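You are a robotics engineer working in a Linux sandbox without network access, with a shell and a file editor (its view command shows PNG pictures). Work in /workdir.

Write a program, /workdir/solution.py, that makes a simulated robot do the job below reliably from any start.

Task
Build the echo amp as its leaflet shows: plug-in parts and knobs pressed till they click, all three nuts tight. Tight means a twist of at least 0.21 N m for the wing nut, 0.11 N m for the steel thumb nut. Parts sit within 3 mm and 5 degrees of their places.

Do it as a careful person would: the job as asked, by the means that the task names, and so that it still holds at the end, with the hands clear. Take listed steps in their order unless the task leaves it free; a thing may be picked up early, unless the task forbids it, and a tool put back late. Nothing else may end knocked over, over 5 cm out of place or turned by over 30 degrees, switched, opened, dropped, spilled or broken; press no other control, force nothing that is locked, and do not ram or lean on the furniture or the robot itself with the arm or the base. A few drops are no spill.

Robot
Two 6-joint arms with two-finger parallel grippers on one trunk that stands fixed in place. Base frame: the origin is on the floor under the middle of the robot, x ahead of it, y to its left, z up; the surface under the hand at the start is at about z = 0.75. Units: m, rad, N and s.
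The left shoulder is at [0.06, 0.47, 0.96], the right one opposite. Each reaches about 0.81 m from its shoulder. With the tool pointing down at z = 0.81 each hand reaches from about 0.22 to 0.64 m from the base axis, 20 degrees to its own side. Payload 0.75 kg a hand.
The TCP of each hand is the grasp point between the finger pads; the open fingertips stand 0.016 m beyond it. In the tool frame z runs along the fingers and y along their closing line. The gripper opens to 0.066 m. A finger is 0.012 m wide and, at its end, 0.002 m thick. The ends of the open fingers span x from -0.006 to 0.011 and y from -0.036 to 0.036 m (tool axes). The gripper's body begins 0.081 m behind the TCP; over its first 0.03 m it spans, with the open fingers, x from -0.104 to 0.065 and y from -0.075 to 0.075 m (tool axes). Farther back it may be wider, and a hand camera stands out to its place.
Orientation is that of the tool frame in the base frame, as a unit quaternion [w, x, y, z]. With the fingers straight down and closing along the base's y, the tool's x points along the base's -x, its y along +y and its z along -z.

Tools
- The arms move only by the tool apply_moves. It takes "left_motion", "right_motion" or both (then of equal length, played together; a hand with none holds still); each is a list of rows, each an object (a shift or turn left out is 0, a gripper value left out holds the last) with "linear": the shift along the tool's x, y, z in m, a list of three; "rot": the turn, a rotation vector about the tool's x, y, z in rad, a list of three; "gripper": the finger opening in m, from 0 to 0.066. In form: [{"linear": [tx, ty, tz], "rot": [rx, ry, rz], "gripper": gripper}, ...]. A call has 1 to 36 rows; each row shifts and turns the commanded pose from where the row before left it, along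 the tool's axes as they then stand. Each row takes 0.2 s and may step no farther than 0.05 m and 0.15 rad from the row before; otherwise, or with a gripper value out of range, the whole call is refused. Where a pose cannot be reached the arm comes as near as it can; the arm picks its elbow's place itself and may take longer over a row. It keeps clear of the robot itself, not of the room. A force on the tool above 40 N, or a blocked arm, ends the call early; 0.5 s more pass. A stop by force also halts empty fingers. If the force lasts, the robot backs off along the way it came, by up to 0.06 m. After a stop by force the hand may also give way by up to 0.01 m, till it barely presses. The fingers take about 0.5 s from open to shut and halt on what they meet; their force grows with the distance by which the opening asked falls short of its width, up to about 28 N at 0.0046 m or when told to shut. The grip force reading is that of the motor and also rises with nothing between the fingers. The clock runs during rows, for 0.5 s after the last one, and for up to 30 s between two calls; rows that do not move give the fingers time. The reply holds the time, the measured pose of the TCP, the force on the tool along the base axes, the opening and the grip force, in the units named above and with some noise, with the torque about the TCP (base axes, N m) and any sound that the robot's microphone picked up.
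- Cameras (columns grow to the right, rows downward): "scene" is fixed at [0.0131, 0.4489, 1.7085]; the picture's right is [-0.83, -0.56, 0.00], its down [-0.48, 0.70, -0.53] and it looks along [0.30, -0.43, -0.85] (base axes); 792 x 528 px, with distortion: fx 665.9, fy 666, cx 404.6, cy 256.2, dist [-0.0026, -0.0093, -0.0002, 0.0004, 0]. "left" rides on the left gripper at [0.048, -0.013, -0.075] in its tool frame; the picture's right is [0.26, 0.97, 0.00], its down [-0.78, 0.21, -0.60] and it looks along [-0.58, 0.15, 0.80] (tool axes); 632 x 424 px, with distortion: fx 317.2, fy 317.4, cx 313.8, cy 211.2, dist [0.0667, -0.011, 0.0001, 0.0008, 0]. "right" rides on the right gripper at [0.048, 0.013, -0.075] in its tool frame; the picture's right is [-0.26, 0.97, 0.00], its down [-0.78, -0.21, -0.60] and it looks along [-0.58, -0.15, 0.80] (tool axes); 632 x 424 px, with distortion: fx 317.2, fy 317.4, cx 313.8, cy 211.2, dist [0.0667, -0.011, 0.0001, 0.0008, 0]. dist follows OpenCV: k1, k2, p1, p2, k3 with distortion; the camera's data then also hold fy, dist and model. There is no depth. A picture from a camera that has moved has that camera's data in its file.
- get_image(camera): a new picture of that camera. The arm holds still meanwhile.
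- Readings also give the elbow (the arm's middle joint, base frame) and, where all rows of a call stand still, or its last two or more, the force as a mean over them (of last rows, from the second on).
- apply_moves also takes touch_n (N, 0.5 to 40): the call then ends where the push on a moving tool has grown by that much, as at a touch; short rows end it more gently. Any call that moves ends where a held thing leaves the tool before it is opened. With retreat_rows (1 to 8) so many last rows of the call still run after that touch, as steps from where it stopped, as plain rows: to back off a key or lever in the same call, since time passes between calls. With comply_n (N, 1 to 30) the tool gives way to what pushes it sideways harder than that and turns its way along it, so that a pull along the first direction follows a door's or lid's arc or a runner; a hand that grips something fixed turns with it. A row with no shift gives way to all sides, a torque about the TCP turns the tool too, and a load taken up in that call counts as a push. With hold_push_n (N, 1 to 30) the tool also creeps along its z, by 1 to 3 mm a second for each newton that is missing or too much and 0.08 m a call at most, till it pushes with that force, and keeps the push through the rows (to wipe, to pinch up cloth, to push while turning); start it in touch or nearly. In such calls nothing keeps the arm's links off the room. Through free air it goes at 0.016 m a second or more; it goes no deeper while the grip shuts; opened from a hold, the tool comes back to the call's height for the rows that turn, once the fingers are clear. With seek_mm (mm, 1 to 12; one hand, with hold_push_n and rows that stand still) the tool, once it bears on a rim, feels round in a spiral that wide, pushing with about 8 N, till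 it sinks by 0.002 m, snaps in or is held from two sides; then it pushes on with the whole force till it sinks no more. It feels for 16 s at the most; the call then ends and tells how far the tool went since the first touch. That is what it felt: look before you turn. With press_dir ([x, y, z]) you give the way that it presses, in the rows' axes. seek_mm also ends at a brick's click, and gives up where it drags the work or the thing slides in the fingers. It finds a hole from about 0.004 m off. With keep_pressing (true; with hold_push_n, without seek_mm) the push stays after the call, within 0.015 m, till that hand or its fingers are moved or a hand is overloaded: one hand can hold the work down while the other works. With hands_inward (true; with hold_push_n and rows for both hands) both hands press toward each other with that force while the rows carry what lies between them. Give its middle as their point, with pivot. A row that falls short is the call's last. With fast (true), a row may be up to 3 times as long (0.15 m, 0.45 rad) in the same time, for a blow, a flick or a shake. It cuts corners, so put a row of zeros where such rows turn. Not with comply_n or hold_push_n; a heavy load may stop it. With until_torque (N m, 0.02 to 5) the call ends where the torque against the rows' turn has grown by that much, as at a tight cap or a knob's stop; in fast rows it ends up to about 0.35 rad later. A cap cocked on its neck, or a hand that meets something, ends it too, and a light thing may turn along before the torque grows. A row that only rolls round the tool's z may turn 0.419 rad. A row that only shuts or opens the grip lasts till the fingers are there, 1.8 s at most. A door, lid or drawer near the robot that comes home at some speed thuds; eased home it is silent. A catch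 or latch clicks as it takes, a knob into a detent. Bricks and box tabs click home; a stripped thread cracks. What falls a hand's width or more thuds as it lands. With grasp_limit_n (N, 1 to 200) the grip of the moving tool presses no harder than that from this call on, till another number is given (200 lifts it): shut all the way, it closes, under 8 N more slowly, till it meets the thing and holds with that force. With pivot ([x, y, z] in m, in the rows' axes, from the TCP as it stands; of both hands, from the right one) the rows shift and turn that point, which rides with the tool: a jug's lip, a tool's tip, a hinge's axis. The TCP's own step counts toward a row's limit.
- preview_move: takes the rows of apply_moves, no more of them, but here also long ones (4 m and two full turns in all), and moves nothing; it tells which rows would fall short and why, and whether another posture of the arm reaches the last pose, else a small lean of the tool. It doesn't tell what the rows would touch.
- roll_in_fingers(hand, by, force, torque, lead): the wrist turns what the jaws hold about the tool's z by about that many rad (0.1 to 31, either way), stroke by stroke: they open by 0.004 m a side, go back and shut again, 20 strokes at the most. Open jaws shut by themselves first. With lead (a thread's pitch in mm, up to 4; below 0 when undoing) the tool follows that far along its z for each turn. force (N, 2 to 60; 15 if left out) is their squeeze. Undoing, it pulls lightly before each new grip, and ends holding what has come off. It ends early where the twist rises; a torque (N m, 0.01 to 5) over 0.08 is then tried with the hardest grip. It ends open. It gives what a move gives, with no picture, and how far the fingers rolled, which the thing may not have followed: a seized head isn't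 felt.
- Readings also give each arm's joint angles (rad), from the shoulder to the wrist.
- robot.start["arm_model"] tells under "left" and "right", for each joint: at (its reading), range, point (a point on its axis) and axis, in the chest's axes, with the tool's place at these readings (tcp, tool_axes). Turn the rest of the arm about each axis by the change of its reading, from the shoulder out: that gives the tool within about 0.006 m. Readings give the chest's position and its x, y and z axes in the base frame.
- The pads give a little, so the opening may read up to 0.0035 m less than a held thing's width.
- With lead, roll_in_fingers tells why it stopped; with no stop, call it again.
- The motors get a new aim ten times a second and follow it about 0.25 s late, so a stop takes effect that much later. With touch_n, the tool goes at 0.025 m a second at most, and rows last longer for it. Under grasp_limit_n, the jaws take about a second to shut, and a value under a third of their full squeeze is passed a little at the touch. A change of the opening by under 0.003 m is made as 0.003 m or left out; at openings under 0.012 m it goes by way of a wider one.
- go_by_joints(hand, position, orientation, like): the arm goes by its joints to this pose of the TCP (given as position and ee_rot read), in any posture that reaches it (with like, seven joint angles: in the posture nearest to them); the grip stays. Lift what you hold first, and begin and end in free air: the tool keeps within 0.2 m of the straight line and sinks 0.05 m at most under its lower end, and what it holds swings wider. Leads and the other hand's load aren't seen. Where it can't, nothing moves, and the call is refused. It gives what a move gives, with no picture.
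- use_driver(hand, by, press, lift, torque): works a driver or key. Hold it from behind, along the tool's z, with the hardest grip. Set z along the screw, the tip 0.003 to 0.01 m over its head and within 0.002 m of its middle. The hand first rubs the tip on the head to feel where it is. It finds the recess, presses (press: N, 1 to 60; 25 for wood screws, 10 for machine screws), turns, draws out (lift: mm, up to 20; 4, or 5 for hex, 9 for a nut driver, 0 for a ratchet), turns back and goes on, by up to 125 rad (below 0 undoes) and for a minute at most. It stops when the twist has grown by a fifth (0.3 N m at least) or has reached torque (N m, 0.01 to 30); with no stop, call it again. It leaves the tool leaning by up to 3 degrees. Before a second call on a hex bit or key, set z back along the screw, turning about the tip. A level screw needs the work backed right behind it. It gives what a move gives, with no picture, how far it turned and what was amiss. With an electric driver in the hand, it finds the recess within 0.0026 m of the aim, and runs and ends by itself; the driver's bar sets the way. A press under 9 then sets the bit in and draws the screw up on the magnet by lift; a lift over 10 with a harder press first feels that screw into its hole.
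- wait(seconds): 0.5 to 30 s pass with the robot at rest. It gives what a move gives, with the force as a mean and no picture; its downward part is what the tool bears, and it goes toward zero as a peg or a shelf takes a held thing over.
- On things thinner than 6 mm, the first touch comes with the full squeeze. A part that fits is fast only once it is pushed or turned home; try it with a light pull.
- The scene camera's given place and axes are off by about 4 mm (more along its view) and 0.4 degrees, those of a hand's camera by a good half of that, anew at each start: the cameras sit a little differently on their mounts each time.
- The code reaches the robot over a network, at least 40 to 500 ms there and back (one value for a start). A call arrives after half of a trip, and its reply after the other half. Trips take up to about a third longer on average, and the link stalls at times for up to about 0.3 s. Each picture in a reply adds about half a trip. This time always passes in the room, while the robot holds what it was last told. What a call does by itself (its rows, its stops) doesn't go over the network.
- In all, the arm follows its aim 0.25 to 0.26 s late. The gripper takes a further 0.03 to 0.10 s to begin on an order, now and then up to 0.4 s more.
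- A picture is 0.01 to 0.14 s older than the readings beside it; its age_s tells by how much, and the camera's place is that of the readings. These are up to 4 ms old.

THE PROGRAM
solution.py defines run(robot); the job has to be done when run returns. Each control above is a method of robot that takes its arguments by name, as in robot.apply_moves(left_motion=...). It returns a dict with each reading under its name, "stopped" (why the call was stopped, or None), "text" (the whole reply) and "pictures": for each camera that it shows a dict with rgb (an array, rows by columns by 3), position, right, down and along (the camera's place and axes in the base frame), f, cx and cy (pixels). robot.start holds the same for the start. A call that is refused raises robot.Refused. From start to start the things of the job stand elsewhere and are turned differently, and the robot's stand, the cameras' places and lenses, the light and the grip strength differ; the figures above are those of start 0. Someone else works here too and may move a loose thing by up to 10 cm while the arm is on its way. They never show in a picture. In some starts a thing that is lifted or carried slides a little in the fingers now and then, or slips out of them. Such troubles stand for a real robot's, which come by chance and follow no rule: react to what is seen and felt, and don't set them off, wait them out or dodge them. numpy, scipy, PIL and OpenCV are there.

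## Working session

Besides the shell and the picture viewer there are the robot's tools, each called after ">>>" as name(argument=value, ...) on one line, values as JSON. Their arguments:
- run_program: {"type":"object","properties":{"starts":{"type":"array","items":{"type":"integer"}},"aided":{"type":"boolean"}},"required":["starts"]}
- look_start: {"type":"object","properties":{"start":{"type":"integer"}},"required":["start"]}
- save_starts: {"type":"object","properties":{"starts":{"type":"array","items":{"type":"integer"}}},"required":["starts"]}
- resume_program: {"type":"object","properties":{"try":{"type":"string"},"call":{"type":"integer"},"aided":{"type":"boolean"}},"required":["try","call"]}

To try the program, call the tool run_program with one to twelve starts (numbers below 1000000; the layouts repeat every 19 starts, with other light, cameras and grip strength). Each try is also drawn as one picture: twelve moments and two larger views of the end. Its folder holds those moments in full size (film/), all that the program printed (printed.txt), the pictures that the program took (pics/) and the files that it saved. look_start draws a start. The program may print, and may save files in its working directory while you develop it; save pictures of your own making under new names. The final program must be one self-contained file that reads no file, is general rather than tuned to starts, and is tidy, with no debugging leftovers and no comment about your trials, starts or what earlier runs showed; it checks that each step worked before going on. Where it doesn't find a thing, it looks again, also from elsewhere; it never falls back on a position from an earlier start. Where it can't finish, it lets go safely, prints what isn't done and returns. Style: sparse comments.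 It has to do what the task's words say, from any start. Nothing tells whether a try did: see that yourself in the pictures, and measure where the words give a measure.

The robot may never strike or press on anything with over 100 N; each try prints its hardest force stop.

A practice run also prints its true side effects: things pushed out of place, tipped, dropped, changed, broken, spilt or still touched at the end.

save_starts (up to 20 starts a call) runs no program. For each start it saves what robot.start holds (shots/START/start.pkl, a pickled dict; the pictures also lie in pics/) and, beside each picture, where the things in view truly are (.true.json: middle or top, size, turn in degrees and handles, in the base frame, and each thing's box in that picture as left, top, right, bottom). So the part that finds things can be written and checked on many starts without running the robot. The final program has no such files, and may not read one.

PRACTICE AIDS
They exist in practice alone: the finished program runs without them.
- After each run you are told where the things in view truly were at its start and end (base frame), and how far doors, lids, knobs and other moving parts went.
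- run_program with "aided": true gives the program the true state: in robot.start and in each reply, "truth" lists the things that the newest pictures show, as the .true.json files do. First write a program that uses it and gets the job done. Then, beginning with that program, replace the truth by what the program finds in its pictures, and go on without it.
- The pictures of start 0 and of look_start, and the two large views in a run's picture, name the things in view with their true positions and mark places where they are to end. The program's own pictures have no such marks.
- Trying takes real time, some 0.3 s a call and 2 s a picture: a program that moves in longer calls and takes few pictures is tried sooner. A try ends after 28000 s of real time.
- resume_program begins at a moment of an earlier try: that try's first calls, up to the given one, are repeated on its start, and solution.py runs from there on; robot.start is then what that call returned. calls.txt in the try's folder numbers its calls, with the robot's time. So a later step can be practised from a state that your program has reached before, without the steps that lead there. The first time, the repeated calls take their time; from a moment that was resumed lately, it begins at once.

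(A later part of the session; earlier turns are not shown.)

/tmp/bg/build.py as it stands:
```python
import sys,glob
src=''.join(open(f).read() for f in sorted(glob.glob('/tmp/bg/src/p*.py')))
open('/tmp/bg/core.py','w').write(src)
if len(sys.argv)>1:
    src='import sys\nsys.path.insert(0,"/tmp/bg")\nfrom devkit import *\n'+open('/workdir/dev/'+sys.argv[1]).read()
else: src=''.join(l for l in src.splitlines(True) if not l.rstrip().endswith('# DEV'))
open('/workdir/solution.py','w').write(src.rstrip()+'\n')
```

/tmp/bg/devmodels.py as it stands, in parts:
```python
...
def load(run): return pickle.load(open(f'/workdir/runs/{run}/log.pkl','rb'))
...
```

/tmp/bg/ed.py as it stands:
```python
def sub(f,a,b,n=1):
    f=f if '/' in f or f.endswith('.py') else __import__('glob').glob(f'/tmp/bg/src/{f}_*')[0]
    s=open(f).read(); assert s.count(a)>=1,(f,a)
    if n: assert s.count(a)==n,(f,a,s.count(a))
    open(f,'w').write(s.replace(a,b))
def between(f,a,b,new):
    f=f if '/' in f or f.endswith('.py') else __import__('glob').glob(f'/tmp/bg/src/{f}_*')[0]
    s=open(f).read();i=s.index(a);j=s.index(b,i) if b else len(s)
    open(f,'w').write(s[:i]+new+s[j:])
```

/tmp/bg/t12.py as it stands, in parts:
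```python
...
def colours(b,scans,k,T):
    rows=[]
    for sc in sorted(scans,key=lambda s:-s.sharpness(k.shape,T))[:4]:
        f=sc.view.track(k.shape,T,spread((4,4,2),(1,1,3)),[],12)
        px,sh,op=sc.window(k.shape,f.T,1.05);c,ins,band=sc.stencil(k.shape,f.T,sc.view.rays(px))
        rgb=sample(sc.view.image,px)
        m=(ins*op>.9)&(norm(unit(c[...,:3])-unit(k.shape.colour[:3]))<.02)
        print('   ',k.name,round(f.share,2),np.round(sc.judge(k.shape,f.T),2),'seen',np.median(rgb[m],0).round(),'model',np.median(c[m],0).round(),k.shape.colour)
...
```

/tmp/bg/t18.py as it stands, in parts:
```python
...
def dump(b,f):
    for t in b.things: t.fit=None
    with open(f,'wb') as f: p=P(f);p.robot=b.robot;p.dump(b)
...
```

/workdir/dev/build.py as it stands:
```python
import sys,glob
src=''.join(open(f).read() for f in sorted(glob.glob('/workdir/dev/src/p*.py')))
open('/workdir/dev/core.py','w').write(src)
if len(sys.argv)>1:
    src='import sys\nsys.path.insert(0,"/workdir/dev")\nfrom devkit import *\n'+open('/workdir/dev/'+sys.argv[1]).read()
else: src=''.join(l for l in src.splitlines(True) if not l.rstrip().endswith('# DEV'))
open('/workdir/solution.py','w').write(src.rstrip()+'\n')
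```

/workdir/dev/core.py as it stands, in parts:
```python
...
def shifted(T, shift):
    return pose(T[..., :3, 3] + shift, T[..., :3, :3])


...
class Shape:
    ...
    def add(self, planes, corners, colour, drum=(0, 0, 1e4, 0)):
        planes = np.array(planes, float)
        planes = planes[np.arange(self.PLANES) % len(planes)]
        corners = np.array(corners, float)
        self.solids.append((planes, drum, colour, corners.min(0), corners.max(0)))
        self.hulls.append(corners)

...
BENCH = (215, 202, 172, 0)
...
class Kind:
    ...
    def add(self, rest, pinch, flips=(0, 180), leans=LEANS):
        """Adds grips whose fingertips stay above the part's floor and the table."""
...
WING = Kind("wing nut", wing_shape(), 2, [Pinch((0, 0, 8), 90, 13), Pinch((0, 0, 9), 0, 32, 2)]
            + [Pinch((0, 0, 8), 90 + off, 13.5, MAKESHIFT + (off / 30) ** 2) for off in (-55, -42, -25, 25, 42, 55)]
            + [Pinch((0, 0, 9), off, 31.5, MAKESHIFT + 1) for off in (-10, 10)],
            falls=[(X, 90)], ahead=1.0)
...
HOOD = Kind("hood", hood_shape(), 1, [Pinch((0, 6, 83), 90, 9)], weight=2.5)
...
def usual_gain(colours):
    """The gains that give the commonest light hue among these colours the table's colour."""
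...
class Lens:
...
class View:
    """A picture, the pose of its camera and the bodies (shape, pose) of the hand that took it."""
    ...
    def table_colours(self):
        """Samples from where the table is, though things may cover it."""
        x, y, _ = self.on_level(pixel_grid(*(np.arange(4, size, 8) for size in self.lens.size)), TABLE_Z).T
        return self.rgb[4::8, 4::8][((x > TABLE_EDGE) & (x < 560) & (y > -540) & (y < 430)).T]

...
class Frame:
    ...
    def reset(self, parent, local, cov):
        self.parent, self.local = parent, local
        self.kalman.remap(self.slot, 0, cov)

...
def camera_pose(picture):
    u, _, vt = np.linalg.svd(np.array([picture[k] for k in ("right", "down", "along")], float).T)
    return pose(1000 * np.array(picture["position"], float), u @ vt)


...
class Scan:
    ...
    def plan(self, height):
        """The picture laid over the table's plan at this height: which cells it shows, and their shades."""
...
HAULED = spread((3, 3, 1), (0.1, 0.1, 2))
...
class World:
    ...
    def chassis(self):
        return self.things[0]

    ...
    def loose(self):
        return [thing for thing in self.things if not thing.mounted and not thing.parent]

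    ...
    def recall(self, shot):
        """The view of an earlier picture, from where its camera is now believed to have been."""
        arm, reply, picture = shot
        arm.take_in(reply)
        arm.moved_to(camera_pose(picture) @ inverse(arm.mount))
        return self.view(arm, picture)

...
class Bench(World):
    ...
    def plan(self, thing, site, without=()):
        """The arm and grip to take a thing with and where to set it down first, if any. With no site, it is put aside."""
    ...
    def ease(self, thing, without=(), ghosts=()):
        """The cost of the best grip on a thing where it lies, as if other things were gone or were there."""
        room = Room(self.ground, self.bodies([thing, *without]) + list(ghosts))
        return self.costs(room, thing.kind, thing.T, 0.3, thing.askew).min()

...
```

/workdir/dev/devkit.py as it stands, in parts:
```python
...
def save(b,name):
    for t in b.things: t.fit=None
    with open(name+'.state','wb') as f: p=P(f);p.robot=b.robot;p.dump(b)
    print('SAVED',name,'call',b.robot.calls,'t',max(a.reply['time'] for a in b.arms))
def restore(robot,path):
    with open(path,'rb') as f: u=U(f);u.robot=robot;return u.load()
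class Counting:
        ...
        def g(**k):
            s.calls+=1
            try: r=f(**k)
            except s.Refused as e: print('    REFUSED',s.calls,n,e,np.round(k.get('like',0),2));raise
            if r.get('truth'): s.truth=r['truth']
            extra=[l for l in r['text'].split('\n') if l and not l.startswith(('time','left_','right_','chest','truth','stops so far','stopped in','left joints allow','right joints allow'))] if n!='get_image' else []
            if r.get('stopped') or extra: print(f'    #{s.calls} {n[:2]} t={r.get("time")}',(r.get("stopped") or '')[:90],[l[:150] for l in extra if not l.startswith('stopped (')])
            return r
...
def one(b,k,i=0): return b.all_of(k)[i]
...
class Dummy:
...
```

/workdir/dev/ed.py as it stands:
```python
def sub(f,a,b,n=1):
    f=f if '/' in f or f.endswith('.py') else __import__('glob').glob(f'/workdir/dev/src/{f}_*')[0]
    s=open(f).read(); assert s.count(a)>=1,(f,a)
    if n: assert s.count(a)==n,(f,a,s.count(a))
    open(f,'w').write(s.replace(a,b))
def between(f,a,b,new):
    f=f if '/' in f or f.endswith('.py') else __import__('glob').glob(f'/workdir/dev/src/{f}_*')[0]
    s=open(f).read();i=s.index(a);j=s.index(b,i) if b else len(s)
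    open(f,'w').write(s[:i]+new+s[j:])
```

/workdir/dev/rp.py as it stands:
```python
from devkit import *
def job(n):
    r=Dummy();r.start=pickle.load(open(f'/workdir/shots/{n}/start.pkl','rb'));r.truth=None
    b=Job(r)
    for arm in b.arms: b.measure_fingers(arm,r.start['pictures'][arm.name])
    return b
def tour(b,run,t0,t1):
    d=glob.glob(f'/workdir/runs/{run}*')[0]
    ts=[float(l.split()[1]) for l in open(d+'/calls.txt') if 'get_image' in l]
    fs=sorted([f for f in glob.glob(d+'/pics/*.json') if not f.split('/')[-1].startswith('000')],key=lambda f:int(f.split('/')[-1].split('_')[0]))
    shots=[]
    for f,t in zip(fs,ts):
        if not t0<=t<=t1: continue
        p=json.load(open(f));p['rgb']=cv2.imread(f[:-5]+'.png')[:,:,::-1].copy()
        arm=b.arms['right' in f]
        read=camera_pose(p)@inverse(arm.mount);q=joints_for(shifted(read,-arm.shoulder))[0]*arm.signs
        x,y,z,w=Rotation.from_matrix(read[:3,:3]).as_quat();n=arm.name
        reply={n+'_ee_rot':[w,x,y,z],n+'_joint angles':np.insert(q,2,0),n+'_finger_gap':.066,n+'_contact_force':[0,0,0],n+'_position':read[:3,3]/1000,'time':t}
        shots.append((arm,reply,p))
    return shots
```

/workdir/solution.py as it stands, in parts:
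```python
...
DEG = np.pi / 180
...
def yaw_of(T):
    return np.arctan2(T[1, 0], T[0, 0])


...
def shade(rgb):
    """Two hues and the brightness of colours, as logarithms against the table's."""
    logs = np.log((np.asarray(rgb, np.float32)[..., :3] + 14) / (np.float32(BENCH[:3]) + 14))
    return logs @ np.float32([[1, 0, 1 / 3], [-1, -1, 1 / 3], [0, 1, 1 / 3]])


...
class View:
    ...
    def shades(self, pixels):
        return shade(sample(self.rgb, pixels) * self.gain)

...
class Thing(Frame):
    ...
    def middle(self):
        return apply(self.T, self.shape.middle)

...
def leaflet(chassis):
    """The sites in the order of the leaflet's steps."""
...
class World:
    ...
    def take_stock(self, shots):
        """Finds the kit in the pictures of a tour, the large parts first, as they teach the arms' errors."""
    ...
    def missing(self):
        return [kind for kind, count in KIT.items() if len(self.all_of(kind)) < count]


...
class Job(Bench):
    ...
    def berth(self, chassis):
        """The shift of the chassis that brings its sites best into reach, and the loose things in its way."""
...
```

View /tmp/a.png

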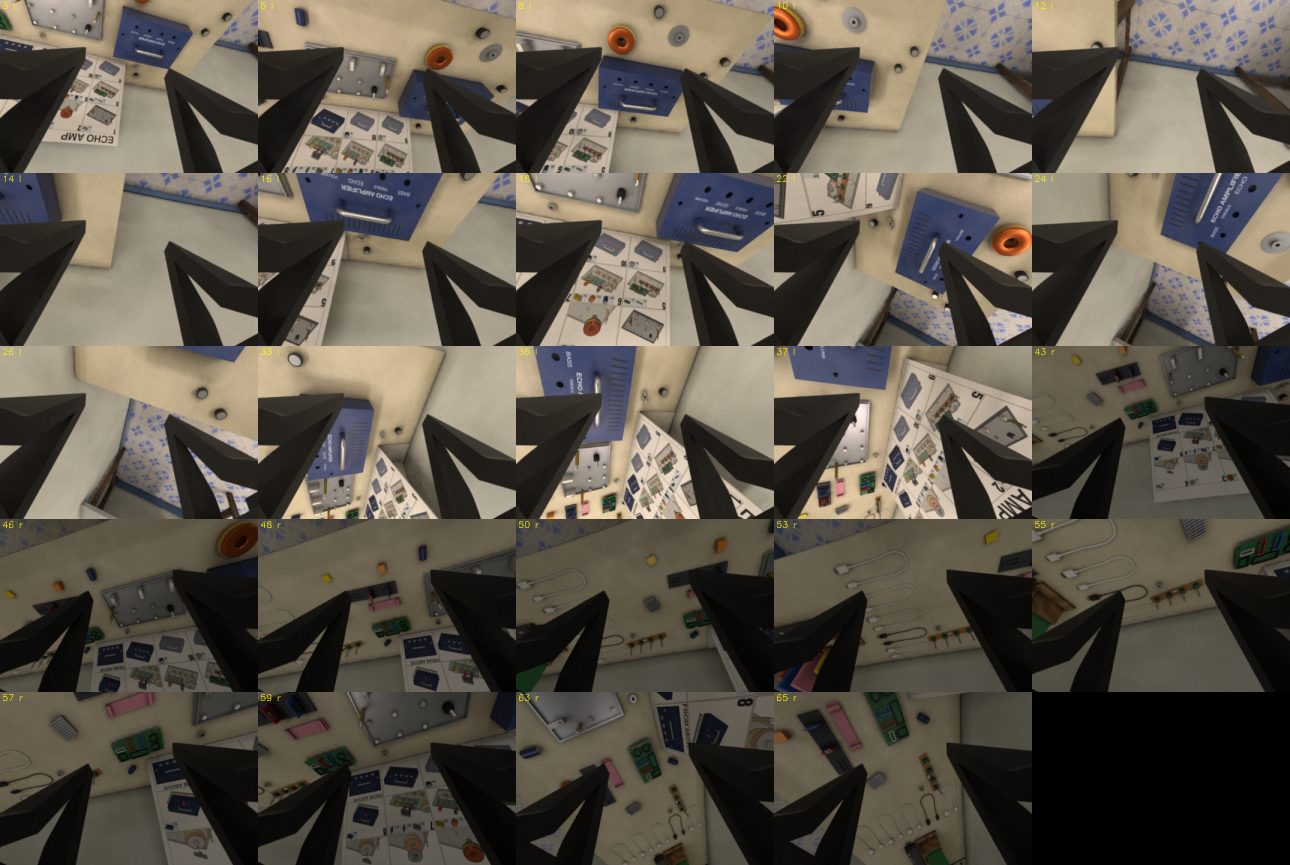

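```bash
cd /workdir/dev; grep -n "def shade" -B12 -A125 src/p3*; cat > t61.py <<'EOF'
from rp import *
b=job(346);shots=tour(b,'080_start346',0,80);print(len(shots))
for arm in b.arms:
    arm.gain = usual_gain(np.vstack([b.recall(shot).table_colours() for shot in shots if shot[0] is arm]));print(arm.gain)
for i,shot in enumerate(shots):
    v=b.recall(shot);c=v.table_colours()
    print(i,shot[0].name,len(c),np.median(c,0) if len(c) else None,v.gain)
EOF
python3 t61.py
```

```text
1-# ---------------------------------------------------------------- seeing
2-
3-# Stresses differences of hue over those of brightness, which shadows make too.
4-HUES = np.float32(np.eye(3) - 0.67 * np.outer(unit(BENCH[:3]), unit(BENCH[:3])))
5-
6-
7:def shade(rgb):
8-    """Two hues and the brightness of colours, as logarithms against the table's."""
9-    logs = np.log((np.asarray(rgb, np.float32)[..., :3] + 14) / (np.float32(BENCH[:3]) + 14))
10-    return logs @ np.float32([[1, 0, 1 / 3], [-1, -1, 1 / 3], [0, 1, 1 / 3]])
11-
12-
13-def strangeness(shades):
14-    """From 0 for bare table, lit or in shadow, to 1 for anything else."""
15-    light = np.maximum(shades[..., 2] - 0.15, 0) / 0.08 + np.maximum(-0.55 - shades[..., 2], 0) / 0.2
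16-    return 1 - np.exp(-(((shades[..., 0] / 0.04) ** 2 + (shades[..., 1] / 0.06) ** 2) ** 2 + light ** 2))
17-
18-
19-def likeness(shades, colour):
20-    """How well shades of a picture pass for a colour."""
21-    colour = np.asarray(colour, np.float32)
22-    own, mirrors = shade(colour), colour[..., 3] > 0
23-    hue = np.where(mirrors, 0.16, 0.13 + 0.3 * np.hypot(own[..., 0], own[..., 1]))
24-    off = shades - own
25-    light = np.where(mirrors, np.where(off[..., 2] > 0, 0.2, 1.1), 0.65)
26-    return np.exp(-(off[..., 0] ** 2 + off[..., 1] ** 2) / hue ** 2 - (off[..., 2] / light) ** 2)
27-
28-
29-def usual_gain(colours):
30-    """The gains that give the commonest light hue among these colours the table's colour."""
31-    colours = colours[shade(colours)[:, 2] > -0.6]
32-    hues = shade(colours)[:, :2]
33-    counts = cv2.GaussianBlur(np.histogram2d(*hues.T, 80, [(-0.4, 0.4)] * 2)[0], (0, 0), 1.5)
34-    commonest = 0.01 * np.array(np.unravel_index(counts.argmax(), counts.shape)) - 0.395
35-    return np.float32(BENCH[:3] / np.median(colours[norm(hues - commonest) < 0.04], axis=0))
36-
37-
38-def pixel_grid(columns, rows):
39-    return np.stack(np.meshgrid(columns, rows), -1).astype(np.float32)
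40-
41-
42-class Lens:
43-    def __init__(self, picture):
44-        self.focal = np.array([picture["f"], picture.get("fy", picture["f"])], float)
45-        self.centre = np.array([picture["cx"], picture["cy"]], float)
46-        self.dist = np.array(picture.get("dist", np.zeros(5)), float)
47-        self.size = np.array(picture["rgb"].shape[1::-1])
48-
49-    def bend(self, n):
50-        k1, k2, p1, p2, k3 = self.dist
51-        x, y = n[..., 0], n[..., 1]
52-        r2 = np.minimum(x * x + y * y, 3.0)
53-        gain = 1 + r2 * (k1 + r2 * (k2 + r2 * k3))
54-        return np.stack([x * gain + 2 * p1 * x * y + p2 * (r2 + 2 * x * x),
55-                         y * gain + 2 * p2 * x * y + p1 * (r2 + 2 * y * y)], -1)
56-
57-    def project(self, points):
58-        return self.bend(points[..., :2] / np.maximum(points[..., 2:], 1.0)) * self.focal + self.centre
59-
60-    def rays(self, pixels):
61-        target = (np.asarray(pixels, float) - self.centre) / self.focal
62-        n = target
63-        for _ in range(4):
64-            n = n + target - self.bend(n)
65-        return unit(np.concatenate([n, np.ones_like(n[..., :1])], -1))
66-
67-    def inside(self, pixels, margin=2):
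68-        return ((pixels > margin) & (pixels < self.size - 1 - margin)).all(-1)
69-
70-
71-def sample(image, pixels):
72-    pixels = np.asarray(pixels, np.float32)
73-    return cv2.remap(image, pixels[..., 0], pixels[..., 1], cv2.INTER_LINEAR, borderMode=cv2.BORDER_CONSTANT)
74-
75-
76-class Fit:
77-    """A pose found in a picture, with what the picture alone tells about it."""
78-
79-    def __init__(self, T, info=None, pull=None, share=0.0, count=0):
80-        self.T, self.share, self.count = T, share, count
81-        self.info = np.zeros((6, 6)) if info is None else info
82-        self.pull = np.zeros(6) if pull is None else pull
83-
84-
85-class View:
86-    """A picture, the pose of its camera and the bodies (shape, pose) of the hand that took it."""
87-
88-    def __init__(self, picture, camera, own, gain):
89-        self.lens, self.camera, self.own = Lens(picture), camera, list(own)
90-        self.rgb = np.ascontiguousarray(picture["rgb"], np.uint8)
91-        self.gain = self.balance(gain)
92-
93-    @lru_cache(maxsize=4)
94-    def slopes(self):
95-        return [cv2.Scharr(self.rgb, cv2.CV_16S, dx, 1 - dx) for dx in (1, 0)]
96-
97-    def table_colours(self):
98-        """Samples from where the table is, though things may cover it."""
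99-        x, y, _ = self.on_level(pixel_grid(*(np.arange(4, size, 8) for size in self.lens.size)), TABLE_Z).T
100-        return self.rgb[4::8, 4::8][((x > TABLE_EDGE) & (x < 560) & (y > -540) & (y < 430)).T]
101-
102-    def balance(self, gain):
103-        """The gains near the camera's usual ones that give the table its known colour."""
104-        colours = self.table_colours()
105-        for tolerance in (0.045, 0.03):
106-            shades = shade(colours * gain)
107-            bare = (norm(shades[:, :2]) < tolerance) & (shades[:, 2] > -0.6)
108-            if bare.sum() > 200:
109-                gain = gain * np.float32(BENCH[:3] / np.median(colours[bare] * gain, axis=0))
110-        return gain
111-
112:    def shades(self, pixels):
113-        return shade(sample(self.rgb, pixels) * self.gain)
114-
115-    def project(self, points):
116-        return self.lens.project(apply(inverse(self.camera), points))
117-
118-    def rays(self, pixels):
119-        return self.lens.rays(pixels) @ self.camera[:3, :3].T
120-
121-    def on_level(self, pixels, z):
122-        rays, eye = self.rays(pixels), self.camera[:3, 3]
123-        return eye + rays * (z - eye[2]) / np.minimum(rays[..., 2:], -1e-3)
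124-
125-    def shows(self, point, radius=0.0):
126-        local = apply(inverse(self.camera), point)
127-        return local[Z] > 20 and self.lens.inside(self.lens.project(local), -radius * self.lens.focal[0] / local[Z])
128-
129-    def hand_bodies(self):
130-        return [(shape, self.camera @ T) for shape, T in self.own]
131-
132-    def cover(self, bodies):
133-        """Marks the pixels that these bodies or the hand cover."""
134-        mask = np.zeros(self.lens.size[::-1], np.uint8)
135-        for shape, T in list(bodies) + self.hand_bodies():
136-            for hull in shape.hulls if self.shows(apply(T, shape.middle), 1.7 * shape.radius) else ():
137-                cv2.fillConvexPoly(mask, cv2.convexHull(self.project(apply(T, hull)).round().astype(np.int32)), 1)
138-        return mask
139-
140-    def render(self, rays, bodies):
141-        """Along each ray: the distance, the index of the body (-1 for the table) and its colour."""
142-        eye = self.camera[:3, 3]
143-        depth, index = np.full(len(rays), 1e5), np.full(len(rays), -1)
144-        colour = np.tile(np.array(BENCH, float), (len(rays), 1))
145-        for k, (shape, T) in enumerate(bodies):
146-            offset = apply(T, shape.middle) - eye
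147-            near = np.nonzero(offset @ offset - (rays @ offset) ** 2 < shape.radius ** 2)[0]
148-            if len(near):
149-                i, t, solid, normal = shape.cast(apply(inverse(T), eye), rays[near] @ T[:3, :3])
150-                front = t < depth[near[i]]
151-                i = near[i[front]]
152-                depth[i], index[i], colour[i] = t[front], k, shape.colours[solid[front]]
153-                colour[i, :3] *= np.where(colour[i, 3] < 0, 0.9, 0.76 + 0.24 * normal[front] @ T[2, :3])[:, None]
154-        return depth, index, colour
155-
156-    def normals(self, points, tangents):
157-        pixels = self.project(points)
158-        step = self.project(points + 0.1 * tangents) - pixels
159-        return pixels, unit(step[:, ::-1] * (1, -1)), 10 * norm(step)
160-
161-    def edges(self, shape, T, others, most=700):
162-        """The shape's visible edge points with the step in colour that is expected across them."""
163-        eye = self.camera[:3, 3]
164-        local, tangents = shape.outline(apply(inverse(T), eye))
165-        points = apply(T, local)
166-        pixels, normals, scale = self.normals(points, tangents @ T[:3, :3].T)
167-        lot = np.arange(len(points)) * 0.6180339887 % 1
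168-        ahead = (points - eye) @ self.camera[:3, 2] > 20
169-        keep = np.nonzero(ahead & self.lens.inside(pixels) & (lot < scale * shape.step / 2.5))[0]
170-        bodies = [(shape, T)] + list(others) + self.hand_bodies()
171-        depth = self.render(unit(points[keep] - eye), bodies)[0]
172-        keep = keep[depth > norm(points[keep] - eye) - 0.6]
173-        keep = keep[np.argsort(lot[keep])[:most]]
174-        sides = pixels[keep] + normals[keep] * np.array([1.0, -1.0])[:, None, None]
175-        depth, index, colour = self.render(self.rays(sides.reshape(-1, 2)), bodies)
176-        depth, index, colour = depth.reshape(2, -1), index.reshape(2, -1), colour.reshape(2, -1, 4)
177-        step = colour[0, :, :3] - colour[1, :, :3]
178-        floor = (index < 0).any(0) & (self.on_level(pixels[keep], TABLE_Z)[:, X] < TABLE_EDGE)
179-        vague = floor | (colour[..., 3].max(0) > 0) | ((index > len(others)).any(0) & (norm(step) < 110))
180-        hidden = ((index > 0) & (depth < norm(points[keep] - eye) - 2)).any(0)
181-        good = (norm(step) > 8) & ~hidden
182-        sure = np.where(vague | (norm(step) < 45), 0, norm(step) / (norm(step @ HUES) ** 2 + 1))[:, None] * (step @ HUES)
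183-        self.kept = keep[good]  # DEV
184-        return local[keep[good]], tangents[keep[good]], sure[good]
185-
186-    def response(self, pixels, normals, sure):
187-        """Strength of the expected edge at pixels (edges by places by 2)."""
188-        slope = sum(sample(s, pixels) * n[:, None, None] for s, n in zip(self.slopes(), normals.T.astype(np.float32)))
189-        slope *= self.gain / 32
190-        hues = slope @ HUES
191-        size, hue_size = (np.sqrt(np.einsum("npc,npc->np", s, s)) for s in (slope, hues))
192-        signed = np.einsum("npc,nc->np", hues, sure.astype(np.float32))
193-        return np.where(sure.any(1)[:, None], np.maximum(1.4 * signed - 0.4 * hue_size * norm(sure)[:, None], 0), size)
194-
195-    def best_shift(self, pixels, normals, sure, reach):
196-        """The shift in the picture, within reach pixels, under which the edges match best."""
197-        pick = np.arange(0, len(pixels), max(1, len(pixels) // 110))
198-        pixels, normals, sure = pixels[pick], normals[pick], sure[pick]
199-        steps = np.arange(-reach, reach + 0.1, 1.5 if reach < 25 else 2.0)
200-        shifts = np.stack(np.meshgrid(steps, steps), -1).reshape(-1, 2)
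201-        shifts = shifts[norm(shifts) <= reach]
202-        spots = pixels[:, None] + shifts
203-        strength = self.response(spots, normals, sure)
204-        across = self.response(spots, normals[:, ::-1] * (1, -1), 0 * sure)
205-        strength = np.maximum(strength - 0.6 * across, 0)
206-        score = (strength / (strength + 8)).mean(0) * (1 - 0.1 * (norm(shifts) / reach) ** 2)
207-        return shifts[score.argmax()], score.max()
208-
209-    def jacobian(self, points, origin):
210-        """How pixels move under a twist about origin."""
211-        local = apply(inverse(self.camera), points)
212-        n = local[:, :2] / local[:, 2:]
213-        axes = self.camera[:3, :3].T
214-        scale = self.lens.focal * (1 + 2 * self.lens.dist[0] * (n ** 2).sum(1, keepdims=True)) / local[:, 2:]
215-        by_shift = (axes[:2] - n[..., None] * axes[2]) * scale[..., None]
216-        return np.concatenate([by_shift, np.cross((points - origin)[:, None], by_shift)], 2)
217-
218-    def track(self, shape, prior, cov, others=(), reach=0, start=None):
219-        """Fits the shape's edges to the picture; cov is the covariance of a twist away from prior."""
220-        T = prior if start is None else start
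221-        stiffness = np.linalg.inv(cov + spread(0.01, 0.005))
222-        fit = Fit(T)
223-        for radius in ([0] if reach else []) + ([8.0] if reach > 12 and shape.radius > 50 else []) + [4.0, 2.5, 1.6]:
224-            if radius != 1.6:
225-                local, tangents, sure = self.edges(shape, T, others, 700 if radius == 2.5 else 300)
226-            if len(local) < 8:
227-                return Fit(T)
228-            points = apply(T, local)
229-            pixels, normals, _ = self.normals(points, tangents @ T[:3, :3].T)
230-            J = self.jacobian(points, T[:3, 3])
231-            away = twist_between(prior, T)
232-            if not radius:
233-                shift, _ = self.best_shift(pixels, normals, sure, reach)
234-                J = J.reshape(-1, 6) / np.sqrt(len(local))
235-                want = np.tile(shift, len(local)) / np.sqrt(len(local))
236-                T = nudged(T, np.linalg.solve(J.T @ J + stiffness, J.T @ want - stiffness @ away))
237-                continue
28
[1.16 1.22 1.29]
[1.94 1.87 1.62]
0 left 1287 [155. 141. 117.] [1.24 1.29 1.39]
1 left 2313 [130. 118. 101.] [1.15 1.21 1.27]
2 left 1916 [128.  110.   96.5] [1.16 1.22 1.29]
3 left 1383 [162. 142. 115.] [1.17 1.22 1.3 ]
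4 left 759 [188. 168. 134.] [1.06 1.12 1.18]
5 left 541 [117. 105.  98.] [1.15 1.21 1.28]
6 left 1188 [69. 73. 98.] [1.21 1.27 1.35]
7 left 1547 [113. 106. 102.] [1.2  1.27 1.35]
8 left 1639 [103.  87.  99.] [1.23 1.29 1.37]
9 left 1383 [ 71.  77. 100.] [1.17 1.23 1.31]
10 left 908 [185.  165.5 134. ] [1.14 1.2  1.26]
11 left 1792 [ 95.  92. 112.] [1.04 1.09 1.15]
12 left 1778 [ 73.  78. 103.] [1.02 1.08 1.12]
13 left 1737 [ 78.  81. 106.] [1.08 1.13 1.19]
14 right 1478 [92.5 83.  68. ] [1.94 1.87 1.62]
15 right 2379 [75. 70. 58.] [1.94 1.87 1.62]
16 right 2222 [97. 88. 70.] [1.94 1.87 1.62]
17 right 1750 [91. 83. 67.] [1.94 1.87 1.62]
18 right 1204 [95. 87. 70.] [1.94 1.87 1.62]
19 right 863 [103.  95.  77.] [1.94 1.87 1.62]
20 right 1499 [99. 90. 73.] [1.94 1.87 1.62]
21 right 1580 [74. 68. 58.] [3.31 3.21 2.87]
22 right 1777 [98. 91. 75.] [2.5  2.38 2.07]
23 right 1592 [92. 83. 67.] [1.94 1.87 1.62]
24 right 1345 [83. 77. 62.] [1.94 1.87 1.62]
25 right 1824 [48. 45. 42.] [1.94 1.87 1.62]
26 right 1785 [24. 31. 27.] [1.94 1.87 1.62]
27 right 1727 [44. 43. 43.] [1.94 1.87 1.62]
```

```bash
cd /workdir/dev; grep -n "^BENCH" src/*; ls ../shots | tr '\n' ' '; cat > t62.py <<'EOF'
from rp import *
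import re
def new_gain(colours,pc=75):
    exposure=np.mean(BENCH[:3])/np.percentile(colours.mean(1),pc)
    return np.float32(exposure*usual_gain(colours*exposure)),exposure
b=job(346)
rows=[]
for d in sorted(glob.glob('/workdir/runs/0[678][0-9]_start*')):
    run=d.split('/')[-1]
    if int(run[:3])<67 or not os.path.exists(d+'/pics/000_left.json'): continue
    fs=sorted([f for f in glob.glob(d+'/pics/*.json') if not f.split('/')[-1].startswith('000') and 'true' not in f],key=lambda f:int(f.split('/')[-1].split('_')[0]))[:28]
    if len(fs)<28 or not all('left' in f for f in fs[:14]) or not all('right' in f for f in fs[14:]): continue
    for side,ff in (('l',fs[:14]),('r',fs[14:])):
        cs=[]
        for f in ff:
            p=json.load(open(f));p['rgb']=cv2.imread(f[:-5]+'.png')[:,:,::-1].copy()
            v=View.__new__(View);v.lens,v.camera,v.rgb=Lens(p),camera_pose(p),p['rgb'];cs.append(v.table_colours())
        cs=np.vstack(cs);o=usual_gain(cs);n,e=new_gain(cs)
        rows.append((run,side,o,n,e,cs))
pickle.dump(rows,open('/tmp/gains.pkl','wb'))
print(len(rows),np.percentile([r[3].mean() for r in rows],[0,2,10,50,90,98,100]))
for run,side,o,n,e,cs in rows:
    d=np.log(n/o)
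    if abs(d.mean())>.02 or np.ptp(d)>.012 or n.mean()>1.5: print(run,side,o,n,round(e,2))
EOF
time python3 t62.py
```

```text
src/p2_parts.py:4:BENCH = (215, 202, 172, 0)
0 1 10 11 12 13 14 15 16 17 18 2 3 346 4 5 6 7 8 9 60 [0.92 0.97 1.03 1.19 1.3  1.37 2.29]
080_start346 r [1.94 1.87 1.62] [2.22 2.27 2.39] 2.25
real	0m8.949s
user	0m7.401s
sys	0m0.100s
```

```bash
cd /workdir/dev; cp -r src old/src_080; cp ../solution.py /tmp/sol080.py; cat > _p.py <<'EOF'
from ed import *
sub('p3','''    colours = colours[shade(colours)[:, 2] > -0.6]
    hues = shade(colours)[:, :2]
''','''    shades = shade(colours * np.mean(BENCH[:3]) / np.percentile(colours.mean(1), 75))
    colours, hues = colours[shades[:, 2] > -0.6], shades[shades[:, 2] > -0.6, :2]
''')
EOF
python3 _p.py; python3 build.py; cat > t63.py <<'EOF'
from rp import *
t0,t1=float(sys.argv[1]),float(sys.argv[2])
b=job(346);shots=tour(b,'080_start346',t0,t1);print(len(shots))
b.take_stock(shots);print()
print([a.gain for a in b.arms],[k.name for k in b.missing()])
for t in b.things: print(t.name,t.middle.round(),round(yaw_of(t.T)/DEG))
b.sites=leaflet(b.chassis)
s,h=b.berth(b.chassis)
save(b,'/tmp/r346')
cv2.imwrite('/tmp/g.png',np.uint8(np.clip((b.ground-740)*4,0,255))[::-1,::-1][::2,::2])
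EOF
time python3 t63.py 0 80
```

```text
28
|hood 1.52* 0.56 0.34|main 1.27* 0.21|tone 1.30* 0.22|ring 1.35* 0.18 0.18|heat 1.48* 0.86 0.83|clam 1.62* 0.71 0.64|blue 1.07* 0.46 0.41|red  0.97* 0.44 0.31|rela 1.44* 0.50 0.30|capa 1.38* 1.35* 0.74 0.55|fuse 1.27* 0.28 0.27|knob 1.50* 1.46* 1.41* 1.38* 0.81 0.63|wing 1.23* 1.00 0.88|thum 1.25* 1.22* 0.84 0.75
[array([1.16, 1.22, 1.29], dtype=float32), array([2.22, 2.27, 2.39], dtype=float32)] []
chassis [437. -28. 789.] -88
hood [455. 227. 794.] -91
main board [ 520. -253.  764.] -86
tone board [ 587. -451.  771.] 98
ring transformer [334. 164. 763.] -58
heat sink [ 433. -389.  757.] -167
clamp disc [305. 286. 754.] -4
blue module [ 384. -223.  769.] 88
red module [ 382. -268.  769.] 88
relay [ 325. -222.  759.] 87
capacitor [ 594. -286.  758.] -133
capacitor [ 319. -130.  758.] 87
fuse [ 315. -359.  753.] -77
knob [393. 391. 758.] 1
knob [341. 420. 758.] -3
knob [268. 228. 758.] 0
knob [628. 238. 758.] 0
wing nut [579. 221. 756.] 106
thumb nut [ 546. -487.  755.] 0
thumb nut [ 536. -110.  755.] 0
   berth [-110.   30.    0.] 5.9 ['capacitor']
SAVED /tmp/r346 call 0 t 76.7
real	1m3.008s
user	1m3.720s
sys	0m0.396s
```

>>> save_starts(starts=[500,501,502,503,504,505,506,507,508,509,510,511,512,513,514,515,516,517,518,519])

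```text
shots/500: start.pkl, pics/000_scene.true.json, pics/000_right.true.json, pics/000_left.true.json
shots/501: start.pkl, pics/000_scene.true.json, pics/000_right.true.json, pics/000_left.true.json
shots/502: start.pkl, pics/000_scene.true.json, pics/000_right.true.json, pics/000_left.true.json
shots/503: start.pkl, pics/000_scene.true.json, pics/000_right.true.json, pics/000_left.true.json
shots/504: start.pkl, pics/000_scene.true.json, pics/000_right.true.json, pics/000_left.true.json
shots/505: start.pkl, pics/000_scene.true.json, pics/000_right.true.json, pics/000_left.true.json
shots/506: start.pkl, pics/000_scene.true.json, pics/000_right.true.json, pics/000_left.true.json
shots/507: start.pkl, pics/000_scene.true.json, pics/000_right.true.json, pics/000_left.true.json
shots/508: start.pkl, pics/000_scene.true.json, pics/000_right.true.json, pics/000_left.true.json
shots/509: start.pkl, pics/000_scene.true.json, pics/000_right.true.json, pics/000_left.true.json
shots/510: start.pkl, pics/000_scene.true.json, pics/000_right.true.json, pics/000_left.true.json
shots/511: start.pkl, pics/000_scene.true.json, pics/000_right.true.json, pics/000_left.true.json
shots/512: start.pkl, pics/000_scene.true.json, pics/000_right.true.json, pics/000_left.true.json
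shots/513: start.pkl, pics/000_scene.true.json, pics/000_right.true.json, pics/000_left.true.json
shots/514: start.pkl, pics/000_scene.true.json, pics/000_right.true.json, pics/000_left.true.json
shots/515: start.pkl, pics/000_scene.true.json, pics/000_right.true.json, pics/000_left.true.json
shots/516: start.pkl, pics/000_scene.true.json, pics/000_right.true.json, pics/000_left.true.json
shots/517: start.pkl, pics/000_scene.true.json, pics/000_right.true.json, pics/000_left.true.json
shots/518: start.pkl, pics/000_scene.true.json, pics/000_right.true.json, pics/000_left.true.json
shots/519: start.pkl, pics/000_scene.true.json, pics/000_right.true.json, pics/000_left.true.json
```

```bash
cd /workdir/dev; cat > t64.py <<'EOF'
from rp import *
b=restore(Dummy(),'/tmp/r346.state')
wing=one(b,WING);site=b.sites[2]
def show(tag):
    w=b.plan(wing,site);print(tag,'ease',b.ease(wing),w and (w[0].name,w[1],None if w[3] is None else w[3][:3,3],b.total))
    if not w:
        others=[o for o in b.loose() if o is not wing and not o.perched];small=[o for o in others if o.kind is not HOOD]
        print('  w/o small',bool(b.plan(wing,site,small)),'w/o all',bool(b.plan(wing,site,others)))
show('unmoved')
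b.chassis.reset(None,shifted(b.chassis.T,(-110,30,0)),HAULED);show('moved')
EOF
python3 t64.py; cat > t65.py <<'EOF'
from rp import *
out=[]
for d in sorted(glob.glob('/workdir/shots/*/pics'))+sorted(glob.glob('/workdir/runs/0[5-8]*/pics')):
    row=[]
    for side in ('left','right'):
        f=f'{d}/000_{side}.json'
        if not os.path.exists(f): continue
        p=json.load(open(f));p['rgb']=cv2.imread(f[:-5]+'.png')[:,:,::-1].copy()
        v=View.__new__(View);v.lens,v.camera,v.rgb=Lens(p),camera_pose(p),p['rgb'];c=v.table_colours()
        g=usual_gain(c);out.append((float(g.mean()),d.split('/')[-2],side,g,float((c.max(1)>=254).mean())))
seen=set();out=[o for o in out if (k:=(o[1].split('start')[-1],o[2])) not in seen and not seen.add(k)]
out.sort(key=first);print(len(out))
for o in out[:8]+out[-10:]: print(*o)
EOF
python3 t65.py
```

```text
unmoved ease 8.006659039099482 None
  w/o small False w/o all False
moved ease 8.006659039099482 ('left', 95, array([470., 390., 750.]), 17.919295999971236)
134
0.894368588924408 079_start325 right [0.9  0.88 0.91] 0.027131782945736434
0.916283130645752 079_start325 left [0.91 0.9  0.94] 0.08092485549132948
0.9408938884735107 3 left [0.92 0.93 0.98] 0.07084095063985375
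0.9422661662101746 11 left [0.94 0.94 0.94] 0.1412535079513564
0.9463019967079163 14 left [0.95 0.93 0.96] 0.0006640106241699867
0.9529557228088379 080_start352 right [0.98 0.96 0.92] 0.0005205622071837585
0.9621212482452393 506 left [1.   0.96 0.92] 0.034610630407911
0.9722846150398254 0 left [1.   0.96 0.95] 0.002675227394328518
1.3367961645126343 16 right [1.3  1.32 1.39] 0.0
1.3396915197372437 079_start337 right [1.3  1.33 1.39] 0.0
1.3466705083847046 500 right [1.34 1.32 1.38] 0.0
1.34758722782135 513 left [1.34 1.32 1.39] 0.0
1.3546863794326782 079_start339 left [1.32 1.35 1.4 ] 0.0
1.3633666038513184 080_start349 left [1.32 1.34 1.43] 0.0
1.3717546463012695 077_start321 right [1.41 1.36 1.35] 0.0
1.3742865324020386 077_start320 left [1.35 1.38 1.39] 0.0
1.4434995651245117 510 left [1.46 1.42 1.45] 0.0
2.376274824142456 346 right [2.29 2.35 2.49] 0.0
```

```bash
cd /workdir/dev; cat > t66.py <<'EOF'
from rp import *
import importlib.util
src=open('/tmp/sol080.py').read();i=src.index('def usual_gain');j=src.index('def pixel_grid')
exec(src[i:j],vars(core))
b=job(346);shots=tour(b,'080_start346',548,640);print(len(shots),[int(s[1]['time']) for s in shots])
b.take_stock(shots);print()
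print([a.gain for a in b.arms],[k.name for k in b.missing()])
b.sites=leaflet(b.chassis)
s,h=b.berth(b.chassis)
cv2.imwrite('/tmp/g2.png',np.hstack([cv2.imread('/tmp/g.png',0),np.uint8(np.clip((b.ground-740)*4,0,255))[::-1,::-1][::2,::2]]))
EOF
time python3 t66.py
```

```text
20 [549, 551, 553, 560, 561, 563, 602, 604, 606, 608, 611, 613, 615, 617, 621, 623, 624, 631, 633, 635]Traceback (most recent call last):
  File "/workdir/dev/t66.py", line 6, in <module>
    b.take_stock(shots);print()
    ~~~~~~~~~~~~^^^^^^^
  File "/workdir/dev/core.py", line 1906, in take_stock
    self.anchor(shots)
    ~~~~~~~~~~~^^^^^^^
  File "/workdir/dev/core.py", line 1781, in anchor
    raise Failed("the chassis is not in sight")
core.Failed: the chassis is not in sight

real	0m7.447s
user	0m7.536s
sys	0m0.076s
```

```bash
cd /workdir/dev; sed -i "s/548,640/484,565/" t66.py; sed -i "s/^b.sites=leaflet/shots=tour(b,'080_start346',600,685);print(len(shots),[int(s[1]['time']) for s in shots]);b.take_stock(shots[:28]);print([a.gain for a in b.arms],[k.name for k in b.missing()])\nb.sites=leaflet/" t66.py; time python3 t66.py
```

```text
28 [488, 490, 493, 495, 497, 499, 501, 504, 509, 512, 513, 520, 522, 524, 531, 533, 535, 537, 539, 541, 543, 545, 549, 551, 553, 560, 561, 563]
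|hood 1.50* 0.46 0.24|main 1.25* 0.21 0.19|tone 1.29* 0.23|ring 1.39* 0.28 0.18|heat 1.52* 0.87 0.48|clam 1.64* 0.74 0.66|blue 0.92* 0.50 0.50|red  1.03* 0.38 0.31|rela 1.54* 0.50 0.28|capa 1.37* 1.34* 0.70 0.60|fuse 1.43* 0.40|knob 1.44* 1.43* 1.42* 0.88 0.86 0.61|wing 1.28* 0.91 0.85|thum 1.28* 1.26* 0.87 0.63|knob 0.88 0.86 0.61
[array([1.15, 1.2 , 1.28], dtype=float32), array([1.87, 1.91, 1.98], dtype=float32)] ['knob']
28 [602, 604, 606, 608, 611, 613, 615, 617, 621, 623, 624, 631, 633, 635, 642, 644, 647, 649, 651, 653, 655, 658, 662, 664, 666, 673, 674, 676]
|knob 1.45* 0.63 0.51[array([1.16, 1.22, 1.29], dtype=float32), array([1.85, 1.82, 1.56], dtype=float32)] []
   berth [0. 0. 0.] 87.4 []
real	1m0.005s
user	1m0.421s
sys	0m0.316s
```

>>> save_starts(starts=[520,521,522,523,524,525,526,527,528,529,530,531,532,533,534,535,536,537,538,539])

```text
shots/520: start.pkl, pics/000_scene.true.json, pics/000_right.true.json, pics/000_left.true.json
shots/521: start.pkl, pics/000_scene.true.json, pics/000_right.true.json, pics/000_left.true.json
shots/522: start.pkl, pics/000_scene.true.json, pics/000_right.true.json, pics/000_left.true.json
shots/523: start.pkl, pics/000_scene.true.json, pics/000_right.true.json, pics/000_left.true.json
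shots/524: start.pkl, pics/000_scene.true.json, pics/000_right.true.json, pics/000_left.true.json
shots/525: start.pkl, pics/000_scene.true.json, pics/000_right.true.json, pics/000_left.true.json
shots/526: start.pkl, pics/000_scene.true.json, pics/000_right.true.json, pics/000_left.true.json
shots/527: start.pkl, pics/000_scene.true.json, pics/000_right.true.json, pics/000_left.true.json
shots/528: start.pkl, pics/000_scene.true.json, pics/000_right.true.json, pics/000_left.true.json
shots/529: start.pkl, pics/000_scene.true.json, pics/000_right.true.json, pics/000_left.true.json
shots/530: start.pkl, pics/000_scene.true.json, pics/000_right.true.json, pics/000_left.true.json
shots/531: start.pkl, pics/000_scene.true.json, pics/000_right.true.json, pics/000_left.true.json
shots/532: start.pkl, pics/000_scene.true.json, pics/000_right.true.json, pics/000_left.true.json
shots/533: start.pkl, pics/000_scene.true.json, pics/000_right.true.json, pics/000_left.true.json
shots/534: start.pkl, pics/000_scene.true.json, pics/000_right.true.json, pics/000_left.true.json
shots/535: start.pkl, pics/000_scene.true.json, pics/000_right.true.json, pics/000_left.true.json
shots/536: start.pkl, pics/000_scene.true.json, pics/000_right.true.json, pics/000_left.true.json
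shots/537: start.pkl, pics/000_scene.true.json, pics/000_right.true.json, pics/000_left.true.json
shots/538: start.pkl, pics/000_scene.true.json, pics/000_right.true.json, pics/000_left.true.json
shots/539: start.pkl, pics/000_scene.true.json, pics/000_right.true.json, pics/000_left.true.json
```

>>> save_starts(starts=[540,541,542,543,544,545,546,547,548,549,550,551,552,553,554,555,556,557,558,559])

```text
shots/540: start.pkl, pics/000_scene.true.json, pics/000_right.true.json, pics/000_left.true.json
shots/541: start.pkl, pics/000_scene.true.json, pics/000_right.true.json, pics/000_left.true.json
shots/542: start.pkl, pics/000_scene.true.json, pics/000_right.true.json, pics/000_left.true.json
shots/543: start.pkl, pics/000_scene.true.json, pics/000_right.true.json, pics/000_left.true.json
shots/544: start.pkl, pics/000_scene.true.json, pics/000_right.true.json, pics/000_left.true.json
shots/545: start.pkl, pics/000_scene.true.json, pics/000_right.true.json, pics/000_left.true.json
shots/546: start.pkl, pics/000_scene.true.json, pics/000_right.true.json, pics/000_left.true.json
shots/547: start.pkl, pics/000_scene.true.json, pics/000_right.true.json, pics/000_left.true.json
shots/548: start.pkl, pics/000_scene.true.json, pics/000_right.true.json, pics/000_left.true.json
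shots/549: start.pkl, pics/000_scene.true.json, pics/000_right.true.json, pics/000_left.true.json
shots/550: start.pkl, pics/000_scene.true.json, pics/000_right.true.json, pics/000_left.true.json
shots/551: start.pkl, pics/000_scene.true.json, pics/000_right.true.json, pics/000_left.true.json
shots/552: start.pkl, pics/000_scene.true.json, pics/000_right.true.json, pics/000_left.true.json
shots/553: start.pkl, pics/000_scene.true.json, pics/000_right.true.json, pics/000_left.true.json
shots/554: start.pkl, pics/000_scene.true.json, pics/000_right.true.json, pics/000_left.true.json
shots/555: start.pkl, pics/000_scene.true.json, pics/000_right.true.json, pics/000_left.true.json
shots/556: start.pkl, pics/000_scene.true.json, pics/000_right.true.json, pics/000_left.true.json
shots/557: start.pkl, pics/000_scene.true.json, pics/000_right.true.json, pics/000_left.true.json
shots/558: start.pkl, pics/000_scene.true.json, pics/000_right.true.json, pics/000_left.true.json
shots/559: start.pkl, pics/000_scene.true.json, pics/000_right.true.json, pics/000_left.true.json
```

>>> save_starts(starts=[560,561,562,563,564,565,566,567,568,569,570,571,572,573,574,575,576,577,578,579])

```text
shots/560: start.pkl, pics/000_scene.true.json, pics/000_right.true.json, pics/000_left.true.json
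shots/561: start.pkl, pics/000_scene.true.json, pics/000_right.true.json, pics/000_left.true.json
shots/562: start.pkl, pics/000_scene.true.json, pics/000_right.true.json, pics/000_left.true.json
shots/563: start.pkl, pics/000_scene.true.json, pics/000_right.true.json, pics/000_left.true.json
shots/564: start.pkl, pics/000_scene.true.json, pics/000_right.true.json, pics/000_left.true.json
shots/565: start.pkl, pics/000_scene.true.json, pics/000_right.true.json, pics/000_left.true.json
shots/566: start.pkl, pics/000_scene.true.json, pics/000_right.true.json, pics/000_left.true.json
shots/567: start.pkl, pics/000_scene.true.json, pics/000_right.true.json, pics/000_left.true.json
shots/568: start.pkl, pics/000_scene.true.json, pics/000_right.true.json, pics/000_left.true.json
shots/569: start.pkl, pics/000_scene.true.json, pics/000_right.true.json, pics/000_left.true.json
shots/570: start.pkl, pics/000_scene.true.json, pics/000_right.true.json, pics/000_left.true.json
shots/571: start.pkl, pics/000_scene.true.json, pics/000_right.true.json, pics/000_left.true.json
shots/572: start.pkl, pics/000_scene.true.json, pics/000_right.true.json, pics/000_left.true.json
shots/573: start.pkl, pics/000_scene.true.json, pics/000_right.true.json, pics/000_left.true.json
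shots/574: start.pkl, pics/000_scene.true.json, pics/000_right.true.json, pics/000_left.true.json
shots/575: start.pkl, pics/000_scene.true.json, pics/000_right.true.json, pics/000_left.true.json
shots/576: start.pkl, pics/000_scene.true.json, pics/000_right.true.json, pics/000_left.true.json
shots/577: start.pkl, pics/000_scene.true.json, pics/000_right.true.json, pics/000_left.true.json
shots/578: start.pkl, pics/000_scene.true.json, pics/000_right.true.json, pics/000_left.true.json
shots/579: start.pkl, pics/000_scene.true.json, pics/000_right.true.json, pics/000_left.true.json
```

```bash
cd /workdir/dev; cat > t65.py <<'EOF'
from rp import *
out=[]
for d in sorted(glob.glob('/workdir/shots/*/pics'))+sorted(glob.glob('/workdir/runs/0[5-8]*/pics')):
    for side in ('left','right'):
        f=f'{d}/000_{side}.json'
        if not os.path.exists(f): continue
        p=json.load(open(f));p['rgb']=cv2.imread(f[:-5]+'.png')[:,:,::-1].copy()
        v=View.__new__(View);v.lens,v.camera,v.rgb=Lens(p),camera_pose(p),p['rgb'];c=v.table_colours()
        g=usual_gain(c);grey=np.float32(p['rgb']).mean(2)*g.mean()
        noise=np.median(np.abs(grey-cv2.GaussianBlur(grey,(0,0),1.5)))
        G=cv2.GaussianBlur(grey,(0,0),.7);G2=cv2.GaussianBlur(grey,(0,0),2.5)
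        sl=lambda G:np.percentile(np.hypot(cv2.Scharr(G,5,1,0),cv2.Scharr(G,5,0,1)),99.7)
        out.append((float(g.mean()),float(np.ptp(np.log(g))),float(noise),float(sl(G)/sl(G2)),float((c.max(1)>=254).mean()),d.split('/')[-2],side))
seen=set();out=[o for o in out if (k:=(o[-2].split('start')[-1],o[-1])) not in seen and not seen.add(k)]
print(len(out))
for k,n in enumerate(('gain','cast','noise','sharp','clip')):
    out.sort(key=lambda o:o[k]);print(n,'median %.2f'%out[len(out)//2][k],[('%.2f'%o[k],o[-2].split('start')[-1]+o[-1][0]) for o in out[:4]+out[-6:]])
EOF
python3 t65.py; grep -h "berth" ../runs/0[67]*/log.txt | awk '{for(i=1;i<=NF;i++) if($i ~ /\]$/){print $(i+1); break}}' | sort -n | tail -8 | tr '\n' ' '
```

```text
254
gain median 1.17 [('0.86', '560r'), ('0.88', '569r'), ('0.89', '325r'), ('0.90', '541r'), ('1.42', '534r'), ('1.44', '510l'), ('1.47', '567l'), ('1.50', '566r'), ('1.88', '525r'), ('2.38', '346r')]
cast median 0.05 [('0.00', '11l'), ('0.01', '10l'), ('0.01', '558l'), ('0.01', '534l'), ('0.18', '521r'), ('0.18', '512l'), ('0.19', '569l'), ('0.23', '8r'), ('0.26', '322l'), ('0.37', '550l')]
noise median 1.16 [('0.54', '11r'), ('0.56', '569l'), ('0.57', '560r'), ('0.58', '552l'), ('2.18', '524r'), ('2.18', '18l'), ('2.19', '1r'), ('2.21', '502l'), ('2.32', '346r'), ('2.41', '525r')]
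sharp median 2.32 [('1.89', '522r'), ('1.89', '16l'), ('1.90', '11r'), ('1.90', '348l'), ('2.69', '319l'), ('2.69', '14r'), ('2.69', '0r'), ('2.73', '518l'), ('2.73', '551l'), ('2.74', '519r')]
clip median 0.00 [('0.00', '522r'), ('0.00', '16l'), ('0.00', '11r'), ('0.00', '348l'), ('0.08', '325l'), ('0.09', '569l'), ('0.14', '11l'), ('0.17', '552l'), ('0.29', '529l'), ('0.32', '560r')]
28.4 29.0 29.2 29.2 29.2 30.0 80.0 80.0 
```

```bash
cd /workdir/dev; cat > t67.py <<'EOF'
from rp import *
t=[]
for n,side in [(550,'left'),(560,'right'),(529,'left'),(525,'right'),(569,'left'),(552,'left')]:
    f=f'/workdir/shots/{n}/pics/000_{side}.json'
    p=json.load(open(f));p['rgb']=cv2.imread(f[:-5]+'.png')[:,:,::-1].copy()
    v=View.__new__(View);v.lens,v.camera,v.rgb=Lens(p),camera_pose(p),p['rgb'];c=v.table_colours()
    g=usual_gain(c);print(n,side,g,BENCH[:3]/g)
    i=cv2.resize(p['rgb'][:,:,::-1],(420,282),interpolation=cv2.INTER_AREA);cv2.putText(i,f'{n}{side[0]}',(3,14),0,.5,(0,255,255),1);t.append(i)
cv2.imwrite('/tmp/a.png',np.vstack([np.hstack(t[:3]),np.hstack(t[3:])]))
EOF
python3 t67.py; grep -l "berth.* 80.0" ../runs/0[67]*/log.txt
```

```text
550 left [1.3  1.11 0.89] [166. 182. 193.]
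560 right [0.86 0.85 0.88] [251.  236.5 196. ]
529 left [0.92 0.89 0.91] [233. 226. 190.]
525 right [1.82 1.85 1.95] [118. 109.  88.]
569 left [0.98 0.92 0.81] [220. 220. 213.]
552 left [0.91 0.94 1.01] [235. 215. 171.]
../runs/064_start207/log.txt
```

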